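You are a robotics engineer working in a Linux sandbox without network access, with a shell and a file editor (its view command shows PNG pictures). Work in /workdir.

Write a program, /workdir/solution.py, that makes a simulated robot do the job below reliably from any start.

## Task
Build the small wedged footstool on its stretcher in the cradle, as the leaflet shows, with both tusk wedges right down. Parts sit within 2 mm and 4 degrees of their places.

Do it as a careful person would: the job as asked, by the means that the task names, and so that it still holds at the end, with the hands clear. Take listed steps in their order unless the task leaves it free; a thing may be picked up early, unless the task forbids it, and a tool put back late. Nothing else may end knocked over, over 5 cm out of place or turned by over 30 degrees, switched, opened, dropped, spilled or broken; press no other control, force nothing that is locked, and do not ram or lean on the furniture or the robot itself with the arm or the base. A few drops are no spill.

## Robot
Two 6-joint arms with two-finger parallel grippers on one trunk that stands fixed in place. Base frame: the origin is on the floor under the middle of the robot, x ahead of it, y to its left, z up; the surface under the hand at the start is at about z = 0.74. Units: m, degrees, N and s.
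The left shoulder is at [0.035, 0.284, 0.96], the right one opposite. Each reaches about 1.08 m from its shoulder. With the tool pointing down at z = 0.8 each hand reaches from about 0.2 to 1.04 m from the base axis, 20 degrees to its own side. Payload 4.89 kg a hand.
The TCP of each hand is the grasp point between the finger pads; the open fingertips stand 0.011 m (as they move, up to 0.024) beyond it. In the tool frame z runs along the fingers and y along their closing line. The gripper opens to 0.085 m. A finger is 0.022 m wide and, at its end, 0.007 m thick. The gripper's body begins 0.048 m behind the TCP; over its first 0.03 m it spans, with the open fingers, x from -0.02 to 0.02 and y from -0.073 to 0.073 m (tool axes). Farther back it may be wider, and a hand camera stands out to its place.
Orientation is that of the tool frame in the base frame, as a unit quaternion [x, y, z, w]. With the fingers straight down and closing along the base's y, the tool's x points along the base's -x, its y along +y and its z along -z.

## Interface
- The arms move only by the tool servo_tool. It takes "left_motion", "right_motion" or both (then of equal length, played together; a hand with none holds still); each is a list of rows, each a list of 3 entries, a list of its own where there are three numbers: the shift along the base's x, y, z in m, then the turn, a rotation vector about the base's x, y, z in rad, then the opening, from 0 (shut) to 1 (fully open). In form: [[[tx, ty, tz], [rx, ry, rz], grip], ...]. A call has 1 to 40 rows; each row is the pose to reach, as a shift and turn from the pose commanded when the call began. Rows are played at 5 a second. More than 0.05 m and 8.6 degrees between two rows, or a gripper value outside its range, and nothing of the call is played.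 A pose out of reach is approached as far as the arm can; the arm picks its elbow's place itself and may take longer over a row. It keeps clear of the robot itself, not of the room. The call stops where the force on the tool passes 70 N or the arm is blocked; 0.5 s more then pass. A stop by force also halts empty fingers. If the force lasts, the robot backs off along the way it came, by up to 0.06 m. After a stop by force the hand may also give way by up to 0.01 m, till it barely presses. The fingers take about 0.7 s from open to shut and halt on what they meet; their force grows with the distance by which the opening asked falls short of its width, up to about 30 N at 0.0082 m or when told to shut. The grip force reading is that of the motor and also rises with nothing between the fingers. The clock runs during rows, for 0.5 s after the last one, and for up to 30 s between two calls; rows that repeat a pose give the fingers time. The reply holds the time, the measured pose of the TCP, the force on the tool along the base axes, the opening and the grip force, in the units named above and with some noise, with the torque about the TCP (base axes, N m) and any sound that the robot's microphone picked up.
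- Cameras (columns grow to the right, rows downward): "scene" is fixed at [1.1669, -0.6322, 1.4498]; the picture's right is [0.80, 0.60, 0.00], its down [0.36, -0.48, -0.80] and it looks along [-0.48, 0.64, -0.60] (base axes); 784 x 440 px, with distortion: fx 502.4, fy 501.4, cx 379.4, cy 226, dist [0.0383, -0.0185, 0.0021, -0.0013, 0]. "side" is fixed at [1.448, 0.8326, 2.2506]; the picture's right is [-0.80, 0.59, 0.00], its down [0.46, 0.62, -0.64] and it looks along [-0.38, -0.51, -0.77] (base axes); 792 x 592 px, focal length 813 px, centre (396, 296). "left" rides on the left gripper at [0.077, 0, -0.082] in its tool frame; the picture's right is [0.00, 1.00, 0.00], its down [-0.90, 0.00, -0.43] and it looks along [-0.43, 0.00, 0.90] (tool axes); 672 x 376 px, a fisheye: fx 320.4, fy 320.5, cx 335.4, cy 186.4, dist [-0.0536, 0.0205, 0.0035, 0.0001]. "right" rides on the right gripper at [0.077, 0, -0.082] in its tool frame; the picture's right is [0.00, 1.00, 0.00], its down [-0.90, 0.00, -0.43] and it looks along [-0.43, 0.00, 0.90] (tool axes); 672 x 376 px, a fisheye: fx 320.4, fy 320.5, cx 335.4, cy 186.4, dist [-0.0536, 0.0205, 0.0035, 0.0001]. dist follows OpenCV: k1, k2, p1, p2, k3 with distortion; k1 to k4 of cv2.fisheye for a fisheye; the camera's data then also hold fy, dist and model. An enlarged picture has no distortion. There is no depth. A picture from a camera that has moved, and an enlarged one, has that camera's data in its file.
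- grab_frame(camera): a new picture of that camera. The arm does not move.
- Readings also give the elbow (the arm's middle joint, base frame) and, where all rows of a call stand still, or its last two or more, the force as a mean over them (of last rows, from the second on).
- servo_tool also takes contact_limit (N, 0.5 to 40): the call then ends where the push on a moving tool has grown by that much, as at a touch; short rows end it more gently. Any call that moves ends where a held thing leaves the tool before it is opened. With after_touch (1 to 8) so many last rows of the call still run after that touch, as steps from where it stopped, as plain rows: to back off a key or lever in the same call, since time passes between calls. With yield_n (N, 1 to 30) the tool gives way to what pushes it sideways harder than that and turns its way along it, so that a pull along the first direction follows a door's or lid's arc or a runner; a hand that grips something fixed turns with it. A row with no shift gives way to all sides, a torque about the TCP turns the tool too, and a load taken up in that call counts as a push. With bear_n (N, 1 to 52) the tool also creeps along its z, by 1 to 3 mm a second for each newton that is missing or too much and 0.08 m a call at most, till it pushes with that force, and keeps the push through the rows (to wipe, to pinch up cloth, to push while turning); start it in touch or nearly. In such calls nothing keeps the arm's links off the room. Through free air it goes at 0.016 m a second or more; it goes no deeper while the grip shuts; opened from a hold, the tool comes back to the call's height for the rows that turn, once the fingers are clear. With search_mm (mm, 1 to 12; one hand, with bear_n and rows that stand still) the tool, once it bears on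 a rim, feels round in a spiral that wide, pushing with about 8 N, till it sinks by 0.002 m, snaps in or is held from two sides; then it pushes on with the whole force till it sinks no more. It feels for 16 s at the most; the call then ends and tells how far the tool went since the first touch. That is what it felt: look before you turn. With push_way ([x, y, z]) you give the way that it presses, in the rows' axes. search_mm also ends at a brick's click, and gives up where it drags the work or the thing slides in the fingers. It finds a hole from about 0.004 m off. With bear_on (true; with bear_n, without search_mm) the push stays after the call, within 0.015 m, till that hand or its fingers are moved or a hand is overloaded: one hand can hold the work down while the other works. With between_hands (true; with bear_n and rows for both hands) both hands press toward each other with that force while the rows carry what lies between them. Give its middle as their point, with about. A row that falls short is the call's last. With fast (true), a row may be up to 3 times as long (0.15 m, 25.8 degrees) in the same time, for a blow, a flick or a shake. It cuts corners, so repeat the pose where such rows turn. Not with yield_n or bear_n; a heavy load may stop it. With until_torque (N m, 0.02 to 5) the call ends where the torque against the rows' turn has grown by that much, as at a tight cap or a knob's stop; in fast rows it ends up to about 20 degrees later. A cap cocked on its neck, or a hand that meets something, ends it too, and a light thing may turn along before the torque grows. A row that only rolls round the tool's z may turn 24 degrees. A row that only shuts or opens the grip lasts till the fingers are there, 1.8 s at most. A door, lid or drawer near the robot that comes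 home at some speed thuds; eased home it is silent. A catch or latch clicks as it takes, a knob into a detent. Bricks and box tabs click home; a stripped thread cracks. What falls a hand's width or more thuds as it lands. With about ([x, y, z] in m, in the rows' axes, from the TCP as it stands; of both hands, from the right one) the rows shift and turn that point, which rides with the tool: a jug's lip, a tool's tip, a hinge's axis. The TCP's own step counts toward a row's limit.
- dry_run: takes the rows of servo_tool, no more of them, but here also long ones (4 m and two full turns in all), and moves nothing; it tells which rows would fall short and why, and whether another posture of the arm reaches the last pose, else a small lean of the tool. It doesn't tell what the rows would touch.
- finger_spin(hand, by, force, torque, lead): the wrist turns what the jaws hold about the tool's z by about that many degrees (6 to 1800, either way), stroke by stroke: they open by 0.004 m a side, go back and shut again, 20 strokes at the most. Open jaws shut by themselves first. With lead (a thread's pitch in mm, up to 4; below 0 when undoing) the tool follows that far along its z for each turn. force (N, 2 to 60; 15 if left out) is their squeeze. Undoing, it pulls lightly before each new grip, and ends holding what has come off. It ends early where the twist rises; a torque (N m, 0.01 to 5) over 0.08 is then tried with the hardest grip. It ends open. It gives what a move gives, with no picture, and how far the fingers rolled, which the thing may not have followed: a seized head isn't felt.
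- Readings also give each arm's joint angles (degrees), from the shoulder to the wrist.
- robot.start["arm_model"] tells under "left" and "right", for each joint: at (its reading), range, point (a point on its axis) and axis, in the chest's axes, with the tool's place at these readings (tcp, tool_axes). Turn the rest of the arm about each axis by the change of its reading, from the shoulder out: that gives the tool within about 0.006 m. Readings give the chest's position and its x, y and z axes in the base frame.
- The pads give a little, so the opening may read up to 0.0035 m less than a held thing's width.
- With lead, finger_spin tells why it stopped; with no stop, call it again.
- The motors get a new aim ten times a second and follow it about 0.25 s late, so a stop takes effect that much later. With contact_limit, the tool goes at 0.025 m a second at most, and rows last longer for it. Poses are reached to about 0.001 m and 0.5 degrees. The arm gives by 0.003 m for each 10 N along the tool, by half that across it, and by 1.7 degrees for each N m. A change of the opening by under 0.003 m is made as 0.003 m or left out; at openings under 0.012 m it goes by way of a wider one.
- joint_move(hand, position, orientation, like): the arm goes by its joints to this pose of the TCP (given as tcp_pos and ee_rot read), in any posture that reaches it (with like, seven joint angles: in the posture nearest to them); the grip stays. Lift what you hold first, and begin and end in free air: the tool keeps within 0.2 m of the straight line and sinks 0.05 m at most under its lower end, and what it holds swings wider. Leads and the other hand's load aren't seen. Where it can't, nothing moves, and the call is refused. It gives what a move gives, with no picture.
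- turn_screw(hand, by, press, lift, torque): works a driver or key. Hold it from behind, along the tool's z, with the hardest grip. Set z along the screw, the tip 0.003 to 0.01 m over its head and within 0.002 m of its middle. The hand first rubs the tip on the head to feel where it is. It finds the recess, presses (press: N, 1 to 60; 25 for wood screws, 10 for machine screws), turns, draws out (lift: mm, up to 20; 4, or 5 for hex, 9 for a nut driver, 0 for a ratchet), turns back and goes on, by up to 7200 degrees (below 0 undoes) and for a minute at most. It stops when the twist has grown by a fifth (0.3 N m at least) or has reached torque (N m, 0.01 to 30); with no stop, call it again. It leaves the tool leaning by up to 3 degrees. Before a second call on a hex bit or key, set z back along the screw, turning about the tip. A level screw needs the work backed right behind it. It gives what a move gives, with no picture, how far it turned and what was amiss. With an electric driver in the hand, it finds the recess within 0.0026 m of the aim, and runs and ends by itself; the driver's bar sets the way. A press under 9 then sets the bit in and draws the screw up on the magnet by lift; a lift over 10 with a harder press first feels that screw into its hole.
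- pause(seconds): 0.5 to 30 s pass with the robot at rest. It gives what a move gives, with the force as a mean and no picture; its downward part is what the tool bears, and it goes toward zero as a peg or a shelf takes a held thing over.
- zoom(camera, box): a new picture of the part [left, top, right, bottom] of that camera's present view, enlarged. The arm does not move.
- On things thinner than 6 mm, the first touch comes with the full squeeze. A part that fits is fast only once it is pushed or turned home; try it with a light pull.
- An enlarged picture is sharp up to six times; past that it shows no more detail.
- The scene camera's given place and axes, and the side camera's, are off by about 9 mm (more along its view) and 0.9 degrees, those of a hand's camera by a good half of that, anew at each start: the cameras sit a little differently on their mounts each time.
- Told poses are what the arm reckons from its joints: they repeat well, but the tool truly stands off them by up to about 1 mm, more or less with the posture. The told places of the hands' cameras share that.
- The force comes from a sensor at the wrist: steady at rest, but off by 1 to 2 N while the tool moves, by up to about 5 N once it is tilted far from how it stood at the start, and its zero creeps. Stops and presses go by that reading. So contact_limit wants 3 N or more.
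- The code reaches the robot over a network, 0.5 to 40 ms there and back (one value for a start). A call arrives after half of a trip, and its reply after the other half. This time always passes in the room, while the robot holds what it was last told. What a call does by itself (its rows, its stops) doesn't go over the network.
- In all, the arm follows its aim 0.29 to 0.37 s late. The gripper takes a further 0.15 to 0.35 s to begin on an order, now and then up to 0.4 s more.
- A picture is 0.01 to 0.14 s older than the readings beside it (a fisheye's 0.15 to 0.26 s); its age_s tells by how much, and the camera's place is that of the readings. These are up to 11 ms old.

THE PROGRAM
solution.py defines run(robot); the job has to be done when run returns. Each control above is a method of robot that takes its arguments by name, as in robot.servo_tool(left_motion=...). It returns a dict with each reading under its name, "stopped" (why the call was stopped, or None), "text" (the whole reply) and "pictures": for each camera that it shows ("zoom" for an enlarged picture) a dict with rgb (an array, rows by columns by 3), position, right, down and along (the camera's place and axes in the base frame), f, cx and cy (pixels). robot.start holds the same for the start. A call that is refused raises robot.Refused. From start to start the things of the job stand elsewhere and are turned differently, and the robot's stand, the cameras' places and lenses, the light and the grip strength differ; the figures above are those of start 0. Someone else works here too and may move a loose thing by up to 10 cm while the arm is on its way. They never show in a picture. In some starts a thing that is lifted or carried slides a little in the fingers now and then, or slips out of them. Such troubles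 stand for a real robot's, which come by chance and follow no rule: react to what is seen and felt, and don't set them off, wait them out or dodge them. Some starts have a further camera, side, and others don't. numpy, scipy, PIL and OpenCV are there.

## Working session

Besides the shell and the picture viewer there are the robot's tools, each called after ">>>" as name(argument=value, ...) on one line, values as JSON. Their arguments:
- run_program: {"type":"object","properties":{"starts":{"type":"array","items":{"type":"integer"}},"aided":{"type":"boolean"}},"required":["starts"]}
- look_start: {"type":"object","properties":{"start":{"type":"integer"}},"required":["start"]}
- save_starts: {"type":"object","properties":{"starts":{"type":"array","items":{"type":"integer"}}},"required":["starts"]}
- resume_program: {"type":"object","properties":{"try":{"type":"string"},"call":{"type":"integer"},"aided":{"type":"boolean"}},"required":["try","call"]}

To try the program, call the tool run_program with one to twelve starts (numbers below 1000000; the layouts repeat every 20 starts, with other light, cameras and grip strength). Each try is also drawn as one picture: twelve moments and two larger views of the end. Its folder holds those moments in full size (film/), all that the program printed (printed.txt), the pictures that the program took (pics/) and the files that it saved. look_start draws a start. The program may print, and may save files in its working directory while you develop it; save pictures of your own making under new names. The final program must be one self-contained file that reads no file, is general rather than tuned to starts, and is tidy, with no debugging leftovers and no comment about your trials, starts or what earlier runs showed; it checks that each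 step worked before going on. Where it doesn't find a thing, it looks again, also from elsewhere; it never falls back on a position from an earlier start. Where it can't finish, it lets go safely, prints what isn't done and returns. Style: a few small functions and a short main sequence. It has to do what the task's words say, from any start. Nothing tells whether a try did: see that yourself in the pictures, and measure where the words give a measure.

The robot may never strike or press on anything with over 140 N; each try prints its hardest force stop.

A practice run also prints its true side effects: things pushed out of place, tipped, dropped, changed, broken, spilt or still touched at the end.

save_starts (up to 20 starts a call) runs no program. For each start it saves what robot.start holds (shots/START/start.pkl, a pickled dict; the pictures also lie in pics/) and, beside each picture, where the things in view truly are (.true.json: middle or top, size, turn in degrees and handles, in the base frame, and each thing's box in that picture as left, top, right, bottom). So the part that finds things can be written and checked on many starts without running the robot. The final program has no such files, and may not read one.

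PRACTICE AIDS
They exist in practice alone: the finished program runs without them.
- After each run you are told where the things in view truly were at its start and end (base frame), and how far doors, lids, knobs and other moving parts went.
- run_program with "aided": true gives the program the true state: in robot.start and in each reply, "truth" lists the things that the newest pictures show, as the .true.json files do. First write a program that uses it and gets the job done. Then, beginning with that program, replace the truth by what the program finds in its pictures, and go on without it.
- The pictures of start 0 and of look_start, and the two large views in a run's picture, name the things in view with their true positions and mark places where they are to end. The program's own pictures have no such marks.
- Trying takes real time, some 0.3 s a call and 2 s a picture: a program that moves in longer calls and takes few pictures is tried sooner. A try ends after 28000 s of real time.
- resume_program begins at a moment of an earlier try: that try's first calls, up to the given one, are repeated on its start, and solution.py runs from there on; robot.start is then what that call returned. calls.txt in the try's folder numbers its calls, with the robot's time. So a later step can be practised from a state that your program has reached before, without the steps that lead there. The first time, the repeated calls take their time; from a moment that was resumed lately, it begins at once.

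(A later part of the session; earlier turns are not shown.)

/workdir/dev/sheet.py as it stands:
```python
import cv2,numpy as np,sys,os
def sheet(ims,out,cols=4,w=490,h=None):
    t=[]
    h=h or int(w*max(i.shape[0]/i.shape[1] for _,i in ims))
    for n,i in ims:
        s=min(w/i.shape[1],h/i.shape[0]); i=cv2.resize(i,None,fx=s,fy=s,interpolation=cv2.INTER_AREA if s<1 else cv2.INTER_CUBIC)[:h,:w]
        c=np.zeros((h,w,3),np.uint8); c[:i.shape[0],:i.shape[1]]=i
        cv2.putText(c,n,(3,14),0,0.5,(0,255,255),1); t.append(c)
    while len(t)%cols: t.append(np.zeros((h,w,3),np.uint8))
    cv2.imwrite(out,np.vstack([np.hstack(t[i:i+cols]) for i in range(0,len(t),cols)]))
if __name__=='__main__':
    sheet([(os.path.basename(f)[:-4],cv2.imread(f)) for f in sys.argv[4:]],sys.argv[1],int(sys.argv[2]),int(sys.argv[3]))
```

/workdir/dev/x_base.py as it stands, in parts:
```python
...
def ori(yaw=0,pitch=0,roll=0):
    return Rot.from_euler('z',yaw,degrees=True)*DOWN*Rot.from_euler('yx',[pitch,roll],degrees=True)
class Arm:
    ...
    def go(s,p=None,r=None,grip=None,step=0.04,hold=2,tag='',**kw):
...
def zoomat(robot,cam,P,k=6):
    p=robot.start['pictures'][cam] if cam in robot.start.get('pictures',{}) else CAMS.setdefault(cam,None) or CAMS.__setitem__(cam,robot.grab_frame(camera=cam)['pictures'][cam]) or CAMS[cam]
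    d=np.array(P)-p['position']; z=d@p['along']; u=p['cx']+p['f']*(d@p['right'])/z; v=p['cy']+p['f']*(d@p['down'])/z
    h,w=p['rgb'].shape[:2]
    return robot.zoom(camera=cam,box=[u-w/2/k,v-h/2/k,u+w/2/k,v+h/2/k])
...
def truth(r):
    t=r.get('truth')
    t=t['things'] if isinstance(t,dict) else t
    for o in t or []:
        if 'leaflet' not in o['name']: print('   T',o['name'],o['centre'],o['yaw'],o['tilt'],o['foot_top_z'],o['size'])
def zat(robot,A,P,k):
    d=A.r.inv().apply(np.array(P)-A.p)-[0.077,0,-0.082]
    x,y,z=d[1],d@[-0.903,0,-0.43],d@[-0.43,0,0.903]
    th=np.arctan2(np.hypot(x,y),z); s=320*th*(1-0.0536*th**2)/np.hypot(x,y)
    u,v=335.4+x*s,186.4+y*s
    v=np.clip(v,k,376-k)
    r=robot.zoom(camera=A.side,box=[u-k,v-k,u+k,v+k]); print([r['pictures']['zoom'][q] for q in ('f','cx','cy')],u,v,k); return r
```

View /workdir/tmp/a.jpg

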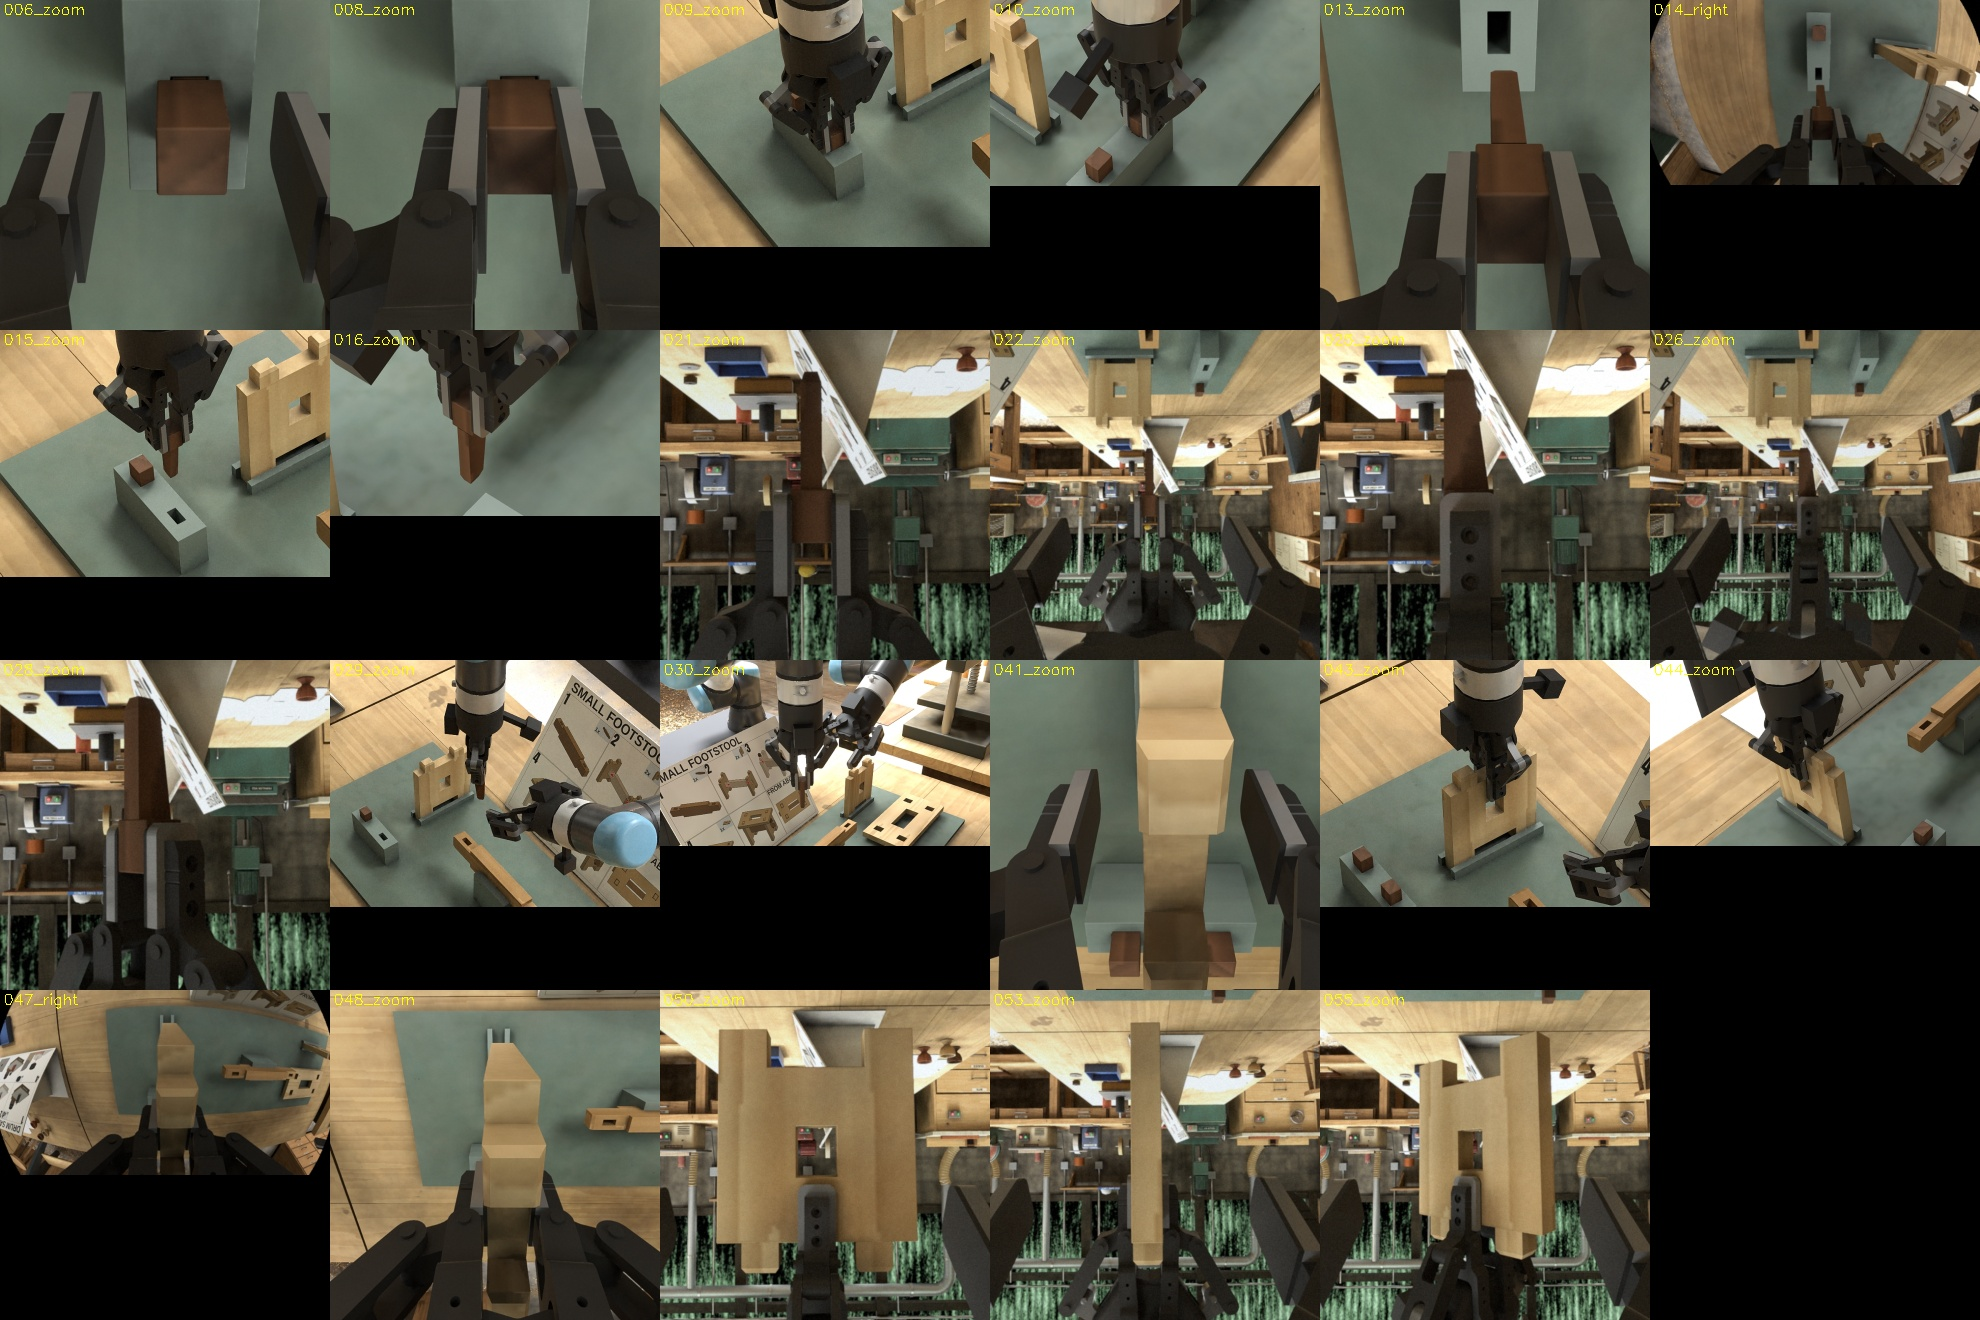

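```bash
cd /workdir; cat > dev/ortho.py <<'E'
import cv2,numpy as np,json
def load(f):
    c=json.load(open(f[:-4]+'.json')); c={k:(np.array(v) if isinstance(v,list) else v) for k,v in c.items()}; c['rgb']=cv2.imread(f)[:,:,::-1].copy(); return c
def proj(c,P):
    d=P-c['position']; z=d@c['along']
    return c['cx']+c['f']*(d@c['right'])/z, c['cy']+c['f']*(d@c['down'])/z
def ortho(c,O,U,V,ur,vr,s,gamma=0.6,grid=5):
    u=np.arange(ur[0],ur[1],1/s); v=np.arange(vr[1],vr[0],-1/s)
    P=np.array(O)+1e-3*(u[None,:,None]*np.array(U)+v[:,None,None]*np.array(V))
    x,y=proj(c,P)
    im=cv2.remap(c['rgb'][:,:,::-1].copy(),(x-0.5).astype('f4'),(y-0.5).astype('f4'),cv2.INTER_CUBIC)
    im=(255*(im/255.)**gamma).astype('u1'); ov=im.copy()
    for a in range(int(np.ceil(ur[0]/grid))*grid,int(ur[1]),grid):
        X=int(round((a-ur[0])*s)); cv2.line(ov,(X,0),(X,9999),(0,255,255),1); cv2.putText(im,str(a),(X-8,12),0,0.4,(0,255,255),1)
    for a in range(int(np.ceil(vr[0]/grid))*grid,int(vr[1]),grid):
        Y=int(round((vr[1]-a)*s)); cv2.line(ov,(0,Y),(9999,Y),(0,255,255),1); cv2.putText(im,str(a),(0,Y),0,0.4,(0,255,255),1)
    return cv2.addWeighted(im,0.8,ov,0.2,0)
E
python3 - <<'E'
import sys; sys.path.insert(0,'dev')
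from ortho import *
d='runs/005_start0/pics/'
a=ortho(load(d+'021_zoom.png'),[0.74,-0.092,1.06],[1,0,0],[0,0,1],(-22,22),(-85,5),11)
b=ortho(load(d+'025_zoom.png'),[0.74,-0.095,1.06],[1,0,0],[0,0,1],(-22,22),(-85,5),11)
c=ortho(load(d+'050_zoom.png'),[0.74,-0.121,1.034],[1,0,0],[0,0,1],(-70,70),(-90,90),5.5,0.8,10)
cv2.imwrite('tmp/a.png',np.hstack([a,b,c]))
E
```

```text
(no output)
```

View /workdir/tmp/a.png

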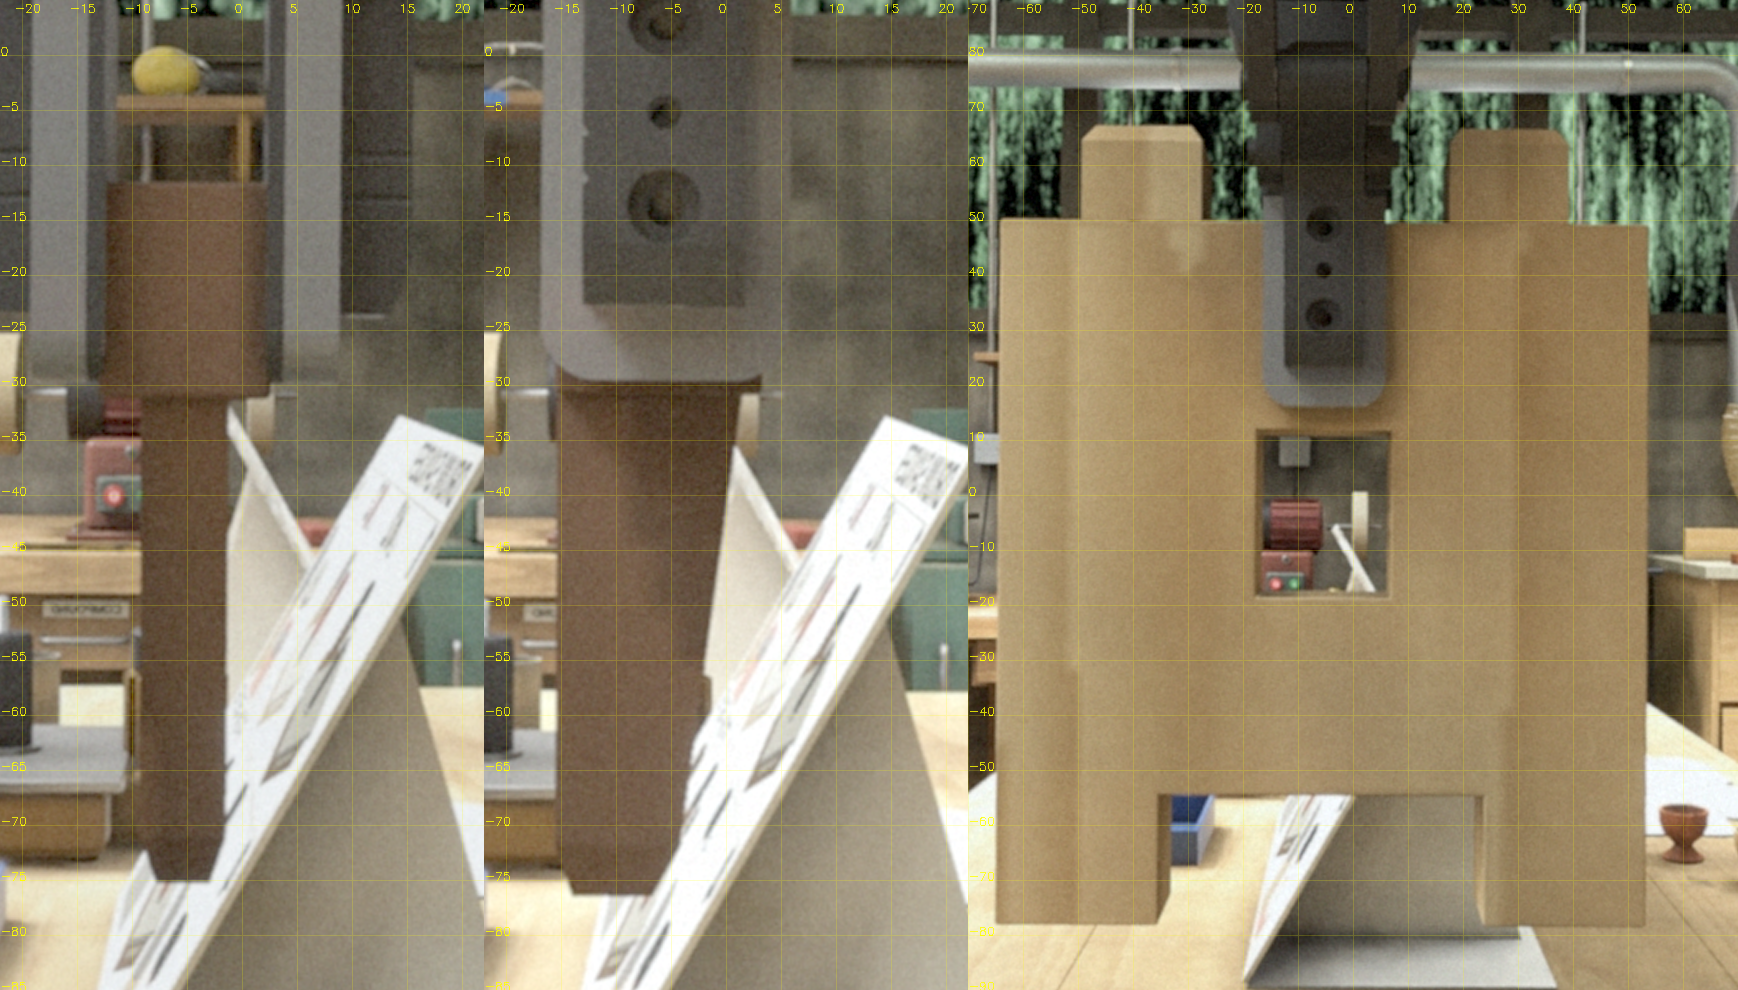

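```bash
cd /workdir; python3 - <<'E'
import sys; sys.path.insert(0,'dev')
from ortho import *
d='runs/003_start0/pics/'
a=ortho(load(d+'100_zoom.png'),[0.74,-0.03,0.843],[0,1,0],[-1,0,0],(30,140),(-30,30),8.5)
b=ortho(load('runs/002_start0/pics/011_zoom.png'),[0.752,-0.03,0.828],[0,1,0],[0,0,1],(-160,160),(-100,74.4),935/320,0.7,10)
c=ortho(load(d+'075_zoom.png'),[0.805,0.265,0.78],[0,1,0],[-1,0,0],(-135,135),(-75,75),935/270,0.8,10)
e=ortho(load(d+'038_zoom.png'),[0.84,-0.29,0.80],[0,1,0],[-1,0,0],(-67.5,67.5),(-37.5,37.5),935/135,0.6,10)
f=lambda i:i[:508,:935]
cv2.imwrite('tmp/a.jpg',np.vstack([np.hstack([f(a),f(b)]),np.hstack([f(c),f(e)])]))
E
```

```text
(no output)
```

View /workdir/tmp/a.jpg

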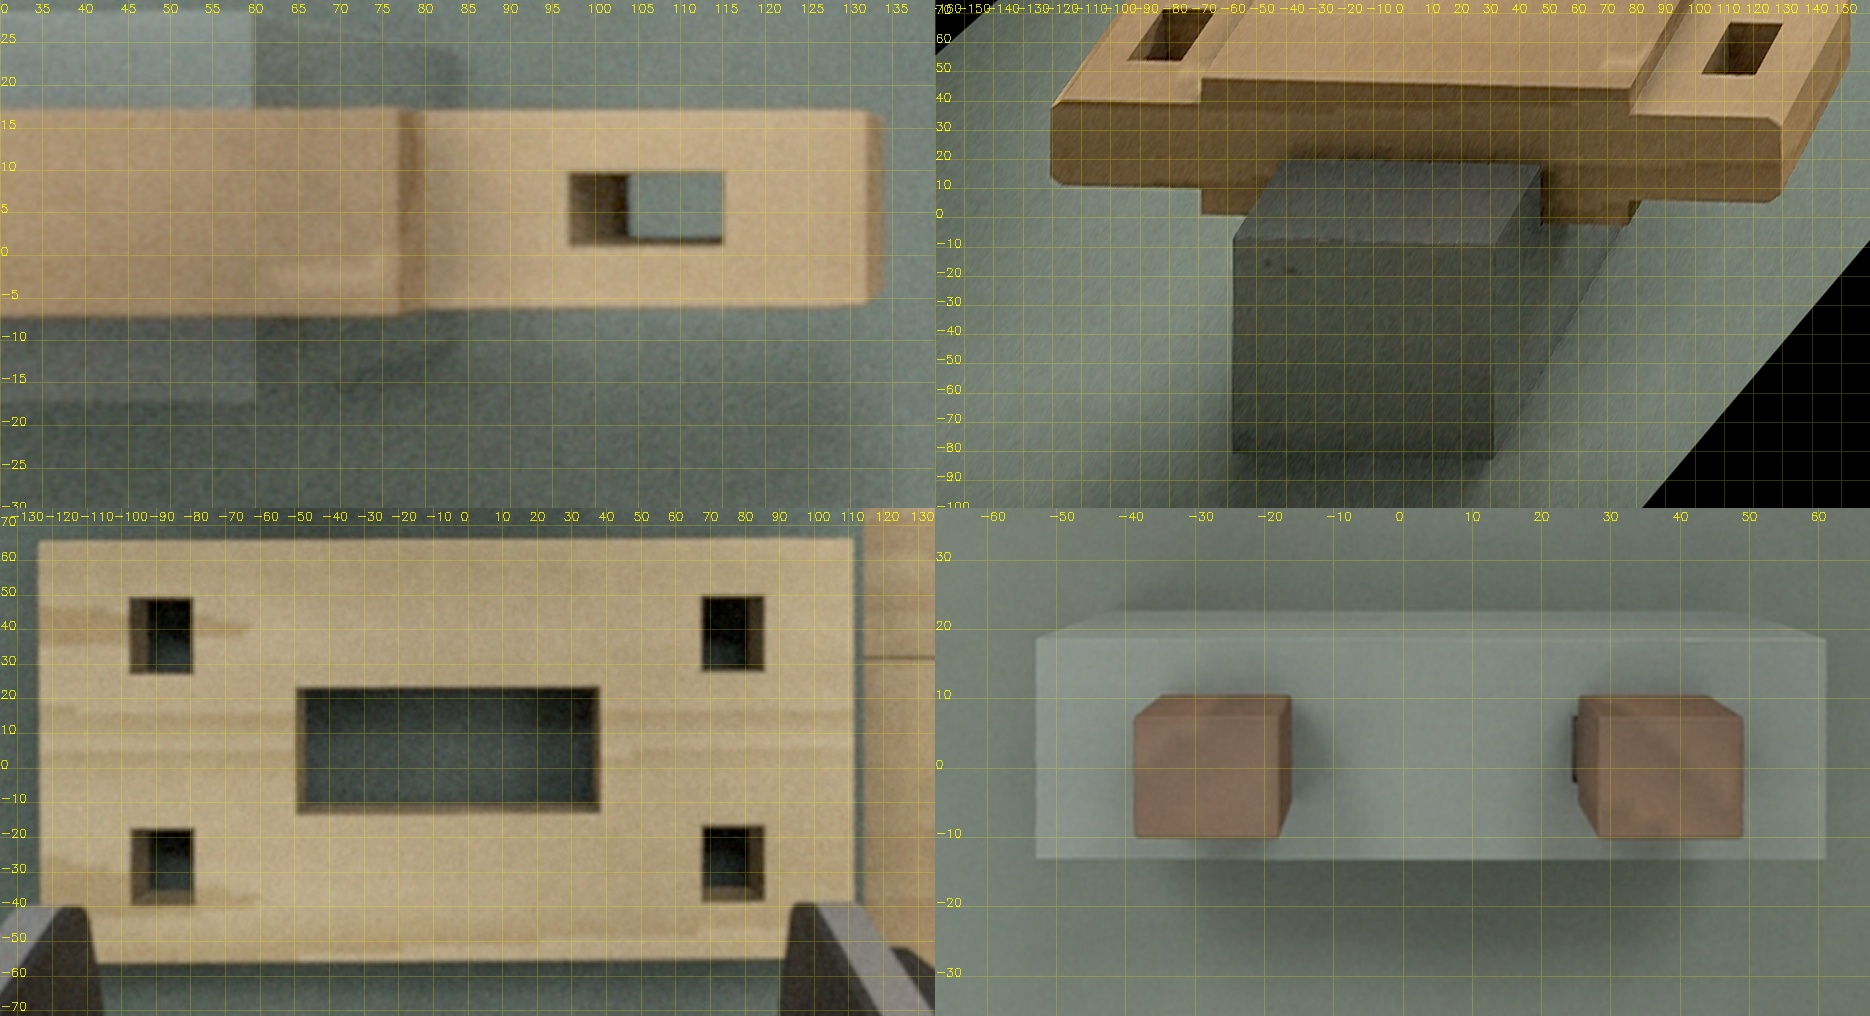

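```bash
cd /workdir; cat dev/x_base.py > solution.py; cat >> solution.py <<'E'
def run(robot):
    L=Arm(robot,'left'); R=Arm(robot,'right')
    X,Y=0.74,-0.03
    def shot():
        zoomat(robot,'scene',[X,Y,0.86],3.5); truth(zoomat(robot,'side',[X,Y,0.86],5))
    R.go([0.68,-0.295,1.05],grip=0.6); L.go([0.7,0.3,1.1]); L.go([0.655,0.26,1.05],ori(-90),grip=0.6)
    R.go([0.68,-0.295,0.88],step=0.02); R.go(grip=0,hold=5); R.go([0.68,-0.295,0.90],step=0.01)
    R.go([X,Y-0.15,0.90],step=0.02); R.go([X,Y-0.145,0.8803],step=0.01)
    for y in [0.134,0.128,0.12,0.11,0.10,0.09,0.085,0.084]: R.go([X,Y-y,0.8803],step=0.003,tag='ins')
    shot()
    L.go([0.655,0.26,0.88],step=0.02); L.go(grip=0,hold=5); L.go([0.655,0.26,0.94],step=0.01)
    L.go([0.68,Y+0.22,0.94],step=0.02); L.go([X,Y+0.16,0.94],ori(0),step=0.02); L.go([X,Y+0.145,0.8803],step=0.01)
    for y in [0.134,0.128,0.12,0.11,0.10,0.09,0.085,0.084,0.083,0.082,0.081,0.084]: L.go([X,Y+y,0.8803],step=0.003,tag='ins')
    shot()
    L.go(grip=0.4,hold=4); R.go(grip=0.4,hold=4)
    L.go([X,Y+0.084,1.0]); R.go([X,Y-0.084,1.0]); L.go([0.7,0.4,1.05]); shot()
    for wy,s in [(-0.26,1),(-0.32,-1)]:
        R.go([0.84,wy+0.005,0.98],ori(-90),grip=0.5); R.go([0.84,wy+0.005,0.828],step=0.02); R.go(grip=0,hold=5)
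        R.go([0.84,wy+0.005,0.89],step=0.01); R.go([0.8,wy,1.0]); truth(zat(robot,R,R.p+[0,0,-0.04],90))
        R.go([X,Y+s*0.112,1.0],ori(-90 if s>0 else 0)); R.go(r=ori(-90*s))
        R.go([X,Y+s*0.109,0.925],step=0.01); zat(robot,R,R.p+[0,0,-0.04],90)
        for z in [0.91,0.9,0.89,0.88,0.876,0.874,0.872,0.870,0.868,0.866,0.864]:
            R.go([X,Y+s*0.108,z],step=0.003,tag='wedge')
            if R.f[2]>15: break
        zat(robot,R,R.p+[0,0,-0.04],90); shot()
        R.go(grip=0.4,hold=4); R.go([X,Y+s*0.112,0.92]); R.go(grip=0,hold=4)
        for z in [0.895,0.89,0.888,0.886,0.884,0.882,0.880,0.878,0.876]:
            R.go([X,Y+s*0.108,z],step=0.003,tag='press')
            if R.f[2]>35: break
        R.go([X,Y+s*0.112,1.0]); shot()
    R.go([0.7,-0.35,1.05],ori(0))
    L.go([0.765,0.265,0.95],ori(-90),grip=0.75); L.go([0.765,0.265,0.785],step=0.02); zat(robot,L,L.p+[0,0,-0.04],170); L.go(grip=0,hold=5)
    L.go([0.765,0.265,0.95],step=0.02); truth(zat(robot,L,L.p+[0,0,-0.04],170))
    L.go([X-0.04,Y,0.95],step=0.02); L.go([X-0.04,Y,0.928],step=0.01); zat(robot,L,L.p+[0,0,-0.04],170); shot()
    for z in [0.92,0.917,0.914,0.91,0.906,0.903,0.901,0.899]:
        L.go([X-0.04,Y,z],step=0.003,tag='seat')
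        if L.f[2]>15: break
    shot(); L.go(grip=0.75,hold=4); L.go([X-0.04,Y,1.0]); L.go([0.7,0.35,1.05]); shot()
E
```

```text
(no output)
```

>>> run_program(starts=[0], aided=true)

```text
start 0: the program ran to its end; ended at 230 s after 150 calls; force stops 0; side effects: none; picture: runs/006_start0/film.png
truly, at the start (base frame, m): stool end middle [0.68, -0.295, 0.826], turned 90.0 degrees; stool end middle [0.655, 0.26, 0.826], turned -180.0 degrees; tusk wedge middle [0.84, -0.32, 0.788], turned 90.0 degrees; tusk wedge middle [0.84, -0.26, 0.788], turned 90.0 degrees; stool seat middle [0.805, 0.265, 0.772], turned 90.0 degrees; footstool leaflet middle [0.475, -0.025, 0.873], turned 90.0 degrees; stool stretcher middle [0.74, -0.03, 0.828], turned 90.0 degrees
truly, at the end (base frame, m): stool end middle [0.74, -0.113, 0.826], turned 90.0 degrees; stool end middle [0.74, 0.056, 0.826], turned -90.0 degrees; tusk wedge middle [0.741, -0.132, 0.829], turned -90.0 degrees; tusk wedge middle [0.74, 0.074, 0.829], turned 90.0 degrees; stool seat middle [0.74, -0.029, 0.89], turned 90.0 degrees; stool stretcher middle [0.74, -0.029, 0.828], turned 90.0 degrees; footstool jig board middle [0.76, -0.03, 0.783], turned 90.0 degrees
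1 -0.1] deg [-0.16 -0.    0.16] F [ 0.3 -0.2 -2.6] M [0.04 0.26 0.08] gap 0.0427 29.5 None
seat left t 219.0 p [ 0.6998 -0.0295  0.9058] err mm [-0.2  0.5 -0.2] deg [-0.16 -0.    0.16] F [ 0.2  0.5 -2. ] M [-0.02  0.16  0.04] gap 0.0427 30.2 None
seat left t 220.4 p [ 0.6999 -0.0301  0.9033] err mm [-0.1 -0.1  0.3] deg [-0.16 -0.    0.16] F [ 0.5 -0.1 -2.4] M [0.04 0.18 0.04] gap 0.0427 29.2 None
seat left t 221.7 p [ 0.6999 -0.0298  0.903 ] err mm [-0.1  0.2  2. ] deg [-0.32 -0.    0.08] F [0.7 0.4 2.6] M [-0.05  0.23  0.05] gap 0.0427 29.7 None
RESYNC ["left joints allow a turn about the tool's z of: [110.0, -240.0]"]
seat left t 223.1 p [ 0.6999 -0.0296  0.903 ] err mm [-0.1  0.4  4. ] deg [0. 0. 0.] F [-0.5  1.2 10.5] M [0.01 0.32 0.05] gap 0.0427 29.8 None
   T stool end [0.74, -0.113, 0.826] 90.0 0 [0.752, 0.9] [0.018, 0.12, 0.148]
   T stool end [0.74, 0.055, 0.826] -90.0 0 [0.752, 0.9] [0.018, 0.12, 0.148]
   T tusk wedge [0.741, -0.132, 0.829] -90.0 0 [0.796, 0.863] [0.019, 0.016, 0.067]
   T tusk wedge [0.74, 0.074, 0.829] 90.0 0 [0.796, 0.863] [0.019, 0.016, 0.067]
   T stool seat [0.74, -0.03, 0.89] 90.0 0 [0.882, 0.898] [0.24, 0.124, 0.016]
   T stool stretcher [0.74, -0.029, 0.828] 90.0 0 [0.804, 0.852] [0.256, 0.024, 0.048]
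   T footstool jig board [0.76, -0.03, 0.783] 90.0 0 [0.74, 0.826] [0.86, 0.34, 0.086]
 left t 225.6 p [ 0.6998 -0.0295  0.903 ] err mm [-0.2  0.5  4. ] deg [0. 0. 0.] F [ 0.3 -0.1  0.3] M [ 0.01  0.05 -0.01] gap 0.0636 0.1 None
RESYNC ["left joints allow a turn about the tool's z of: [110.0, -240.0]"]
 left t 227.2 p [ 0.7001 -0.0307  0.9944] err mm [ 0.1 -0.7 -5.6] deg [0.32 0.16 0.08] F [ 0.7 -0.2 -0.1] M [ 0.03  0.11 -0.01] gap 0.0636 0.0 None
RESYNC ["left joints allow a turn about the tool's z of: [110.0, -240.0]"]
 left t 230.2 p [0.7005 0.3505 1.0495] err mm [ 0.5  0.5 -0.5] deg [0. 0. 0.] F [ 1.  -0.1  0. ] M [ 0.01  0.14 -0.01] gap 0.0636 0.0 None
   T stool end [0.74, -0.113, 0.826] 90.0 0 [0.752, 0.9] [0.018, 0.12, 0.148]
   T stool end [0.74, 0.056, 0.826] -90.0 0 [0.752, 0.9] [0.018, 0.12, 0.148]
   T tusk wedge [0.741, -0.132, 0.829] -90.0 0 [0.796, 0.863] [0.019, 0.016, 0.067]
   T tusk wedge [0.74, 0.074, 0.829] 90.0 0 [0.796, 0.863] [0.019, 0.016, 0.067]
   T stool seat [0.74, -0.029, 0.89] 90.0 0 [0.882, 0.898] [0.24, 0.124, 0.016]
   T stool stretcher [0.74, -0.029, 0.828] 90.0 0 [0.804, 0.852] [0.256, 0.024, 0.048]
   T footstool jig board [0.76, -0.03, 0.783] 90.0 0 [0.74, 0.826] [0.86, 0.34, 0.086]
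```

```bash
cd /workdir; grep -E '^(ins|wedge|press|seat)|T stool stretcher|T tusk wedge \[0.7' runs/006_start0/printed.txt | sed -e 's/deg \[[^]]*\]//; s/gap.*//; s/ t [0-9.]* / /; s/\[0.256.*//; s/\[0.019.*//; s/M \[.*//' | uniq; python3 dev/sheet.py tmp/a.jpg 5 390 $(ls runs/006_start0/pics/*.png | tail -n +5 | sed -n '3,5p;7,13p;21,25p;28,29p')
```

```text
ins right p [ 0.7398 -0.1646  0.8804] err mm [-0.2 -0.6  0.1]  F [ 0.5 -0.3 -1.7] 
ins right p [ 0.7403 -0.158   0.8804] err mm [0.3 0.  0.1]  F [ 0.9 -0.2 -2.3] 
ins right p [ 0.7396 -0.1499  0.8805] err mm [-0.4  0.1  0.2]  F [ 0.2 -0.5 -2.1] 
ins right p [ 0.7399 -0.14    0.8805] err mm [-0.1  0.   0.2]  F [ 0.3 -0.1 -2.5] 
ins right p [ 0.7397 -0.1297  0.8801] err mm [-0.3  0.3 -0.2]  F [ 0.1  0.2 -2.9] 
ins right p [ 0.7404 -0.1197  0.8807] err mm [0.4 0.3 0.4]  F [ 0.4  0.  -2.2] 
ins right p [ 0.7404 -0.1149  0.8803] err mm [0.4 0.1 0. ]  F [ 0.   0.  -2.8] 
ins right p [ 0.7397 -0.1141  0.8805] err mm [-0.3 -0.1  0.2]  F [ 0.5 -0.8 -2.7] 
   T stool stretcher [0.74, -0.03, 0.828] 90.0 0 [0.804, 0.853] 
ins left p [0.7403 0.1036 0.8802] err mm [ 0.3 -0.4 -0.1]  F [ 0.2  0.  -1.6] 
ins left p [0.7398 0.0984 0.8804] err mm [-0.2  0.4  0.1]  F [ 0.2  0.2 -2.4] 
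ins left p [0.7402 0.0896 0.8804] err mm [ 0.2 -0.4  0.1]  F [ 0.4  0.2 -2.3] 
ins left p [0.74   0.0805 0.8804] err mm [0.  0.5 0.1]  F [ 0.4  0.4 -2.4] 
ins left p [0.7406 0.0701 0.8803] err mm [0.6 0.1 0. ]  F [ 0.1  0.8 -2.9] 
ins left p [0.7403 0.06   0.8803] err mm [0.3 0.  0. ]  F [-0.2  0.3 -2.5] 
ins left p [0.7408 0.0549 0.8802] err mm [ 0.8 -0.1 -0.1]  F [ 0.4  0.4 -1.5] 
ins left p [0.7405 0.054  0.8802] err mm [ 0.5 -0.  -0.1]  F [ 0.3  1.6 -2.3] 
ins left p [0.7404 0.0535 0.8802] err mm [ 0.4  0.5 -0.1]  F [ 0.3  3.4 -2.4] 
ins left p [0.7404 0.053  0.8804] err mm [0.4 1.  0.1]  F [ 0.6  4.1 -2.2] 
ins left p [0.7404 0.0529 0.8804] err mm [0.4 1.9 0.1]  F [ 0.7  4.4 -2.3] 
ins left p [0.7401 0.0541 0.8806] err mm [0.1 0.1 0.3]  F [ 0.6  1.7 -2.3] 
   T stool stretcher [0.74, -0.03, 0.828] 90.0 0 [0.804, 0.852] 
wedge right p [0.74   0.0781 0.9102] err mm [0.  0.1 0.2]  F [ 0.5  0.3 -0.1] 
wedge right p [0.7397 0.0785 0.8998] err mm [-0.3  0.5 -0.2]  F [0.  0.3 0.1] 
wedge right p [0.74   0.0784 0.8898] err mm [ 0.   0.4 -0.2]  F [-0.3  0.1  0.3] 
wedge right p [0.7399 0.0785 0.88  ] err mm [-0.1  0.5  0. ]  F [ 0.6  0.2 -0.3] 
wedge right p [0.7399 0.0785 0.8761] err mm [-0.1  0.5  0.1]  F [ 0.4  0.5 -0.3] 
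wedge right p [0.7399 0.0785 0.8741] err mm [-0.1  0.5  0.1]  F [ 0.5  0.6 -0.3] 
wedge right p [0.7398 0.0786 0.8723] err mm [-0.2  0.6  0.3]  F [ 0.1  0.4 -0.1] 
wedge right p [0.7397 0.0786 0.8701] err mm [-0.3  0.6  0.1]  F [0.5 0.5 0.1] 
wedge right p [0.74   0.0789 0.8692] err mm [0.  0.9 1.2]  F [0.2 1.2 3. ] 
wedge right p [0.7403 0.0788 0.8692] err mm [0.3 0.8 3.2]  F [-1.4  2.2  6.3] 
wedge right p [0.74   0.0789 0.869 ] err mm [0.  0.9 5. ]  F [1.  1.4 9.1] 
   T tusk wedge [0.74, 0.073, 0.829] 90.0 0 [0.796, 0.863] 
   T stool stretcher [0.74, -0.03, 0.828] 90.0 0 [0.803, 0.853] 
press right p [0.7402 0.0785 0.8948] err mm [ 0.2  0.5 -0.2]  F [0.3 0.7 0.1] 
press right p [0.7401 0.0786 0.8902] err mm [0.1 0.6 0.2]  F [ 0.1  0.4 -0.2] 
press right p [0.7401 0.0784 0.8883] err mm [0.1 0.4 0.3]  F [0.2 0.2 0.1] 
press right p [0.74   0.0786 0.8865] err mm [0.  0.6 0.5]  F [0.  0.3 0.4] 
press right p [0.74   0.0788 0.8863] err mm [0.  0.8 2.3]  F [-0.5  0.6  3.4] 
press right p [0.74   0.0789 0.886 ] err mm [0.  0.9 4. ]  F [-1.   3.1 10.6] 
press right p [0.74   0.0786 0.8858] err mm [0.  0.6 5.8]  F [-1.8  2.9 14.1] 
press right p [0.74   0.0786 0.8858] err mm [0.  0.6 7.8]  F [-1.9  2.  17.8] 
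press right p [0.7401 0.0787 0.8857] err mm [0.1 0.7 9.7]  F [-2.9  1.7 21. ] 
   T tusk wedge [0.74, 0.073, 0.829] 90.0 0 [0.796, 0.863] 
   T stool stretcher [0.74, -0.03, 0.828] 90.0 0 [0.804, 0.852] 
   T tusk wedge [0.74, 0.073, 0.829] 90.0 0 [0.796, 0.863] 
   T stool stretcher [0.74, -0.03, 0.828] 90.0 0 [0.804, 0.852] 
wedge right p [ 0.7398 -0.1385  0.9096] err mm [-0.2 -0.5 -0.4]  F [-0.7  0.3 -0.4] 
wedge right p [ 0.7399 -0.1379  0.8996] err mm [-0.1  0.1 -0.4]  F [-0.1 -0.7 -0.5] 
wedge right p [ 0.7397 -0.1381  0.8902] err mm [-0.3 -0.1  0.2]  F [-0.2 -0.1 -0.1] 
wedge right p [ 0.74   -0.1383  0.8799] err mm [ 0.  -0.3 -0.1]  F [ 0.  -1.  -0.6] 
wedge right p [ 0.74   -0.1386  0.8762] err mm [ 0.  -0.6  0.2]  F [ 0.7 -0.9  0.2] 
wedge right p [ 0.7399 -0.1383  0.874 ] err mm [-0.1 -0.3  0. ]  F [ 0.6 -0.3 -0.4] 
wedge right p [ 0.7403 -0.1388  0.872 ] err mm [ 0.3 -0.8  0. ]  F [-0.1  0.6 -0.4] 
wedge right p [ 0.7395 -0.1383  0.8703] err mm [-0.5 -0.3  0.3]  F [ 0.5 -1.6  0.1] 
wedge right p [ 0.7402 -0.1378  0.869 ] err mm [0.2 0.2 1. ]  F [ 0.  -0.5  1.6] 
wedge right p [ 0.7402 -0.1379  0.8689] err mm [0.2 0.1 2.9]  F [-0.3 -0.8  6.1] 
wedge right p [ 0.7403 -0.1381  0.8686] err mm [ 0.3 -0.1  4.6]  F [-1.3 -1.2  9.1] 
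   T tusk wedge [0.74, -0.132, 0.829] -90.0 0 [0.795, 0.863] 
   T tusk wedge [0.74, 0.074, 0.831] 90.0 0 [0.797, 0.864] 
   T stool stretcher [0.74, -0.029, 0.828] 90.0 0 [0.803, 0.853] 
press right p [ 0.7401 -0.1377  0.8949] err mm [ 0.1  0.3 -0.1]  F [-0.3  0.3 -0.2] 
press right p [ 0.7399 -0.1378  0.89  ] err mm [-0.1  0.2  0. ]  F [ 0.2  0.4 -0.2] 
press right p [ 0.7401 -0.1377  0.8881] err mm [0.1 0.3 0.1]  F [0.1 0.4 0.3] 
press right p [ 0.7397 -0.1377  0.8866] err mm [-0.3  0.3  0.6]  F [0.  0.3 1.3] 
press right p [ 0.7398 -0.1378  0.8864] err mm [-0.2  0.2  2.4]  F [-0.6 -0.2  4.4] 
press right p [ 0.74   -0.1381  0.8861] err mm [ 0.  -0.1  4.1]  F [-1.3 -0.6  7.7] 
press right p [ 0.7401 -0.138   0.8859] err mm [0.1 0.  5.9]  F [-2.7 -0.7 12.1] 
press right p [ 0.7402 -0.138   0.8859] err mm [0.2 0.  7.9]  F [-3.6 -1.  16.3] 
press right p [ 0.7404 -0.138   0.8858] err mm [0.4 0.  9.8]  F [-4.6 -1.7 20.3] 
   T tusk wedge [0.741, -0.132, 0.829] -90.0 0 [0.796, 0.863] 
   T tusk wedge [0.739, 0.074, 0.83] 90.0 0 [0.796, 0.863] 
   T stool stretcher [0.74, -0.029, 0.828] 90.0 0 [0.804, 0.852] 
   T tusk wedge [0.741, -0.132, 0.829] -90.0 0 [0.796, 0.863] 
   T tusk wedge [0.739, 0.074, 0.83] 90.0 0 [0.796, 0.863] 
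   T stool stretcher [0.74, -0.029, 0.828] 90.0 0 [0.804, 0.852] 
   T tusk wedge [0.741, -0.132, 0.829] -90.0 0 [0.796, 0.863] 
   T tusk wedge [0.739, 0.074, 0.83] 90.0 0 [0.796, 0.863] 
   T stool stretcher [0.74, -0.029, 0.828] 90.0 0 [0.804, 0.852] 
seat left p [ 0.7001 -0.03    0.9198] err mm [ 0.1  0.  -0.2]  F [ 0.9  0.  -2.5] 
seat left p [ 0.6997 -0.03    0.9179] err mm [-0.3  0.   0.9]  F [-0.3  0.3 -0.5] 
seat left p [ 0.6997 -0.0303  0.9145] err mm [-0.3 -0.3  0.5]  F [-0.1  0.7 -2.4] 
seat left p [ 0.6999 -0.0299  0.9099] err mm [-0.1  0.1 -0.1]  F [ 0.3 -0.2 -2.6] 
seat left p [ 0.6998 -0.0295  0.9058] err mm [-0.2  0.5 -0.2]  F [ 0.2  0.5 -2. ] 
seat left p [ 0.6999 -0.0301  0.9033] err mm [-0.1 -0.1  0.3]  F [ 0.5 -0.1 -2.4] 
seat left p [ 0.6999 -0.0298  0.903 ] err mm [-0.1  0.2  2. ]  F [0.7 0.4 2.6] 
seat left p [ 0.6999 -0.0296  0.903 ] err mm [-0.1  0.4  4. ]  F [-0.5  1.2 10.5] 
   T tusk wedge [0.741, -0.132, 0.829] -90.0 0 [0.796, 0.863] 
   T tusk wedge [0.74, 0.074, 0.829] 90.0 0 [0.796, 0.863] 
   T stool stretcher [0.74, -0.029, 0.828] 90.0 0 [0.804, 0.852] 
   T tusk wedge [0.741, -0.132, 0.829] -90.0 0 [0.796, 0.863] 
   T tusk wedge [0.74, 0.074, 0.829] 90.0 0 [0.796, 0.863] 
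   T stool stretcher [0.74, -0.029, 0.828] 90.0 0 [0.804, 0.852] 
```

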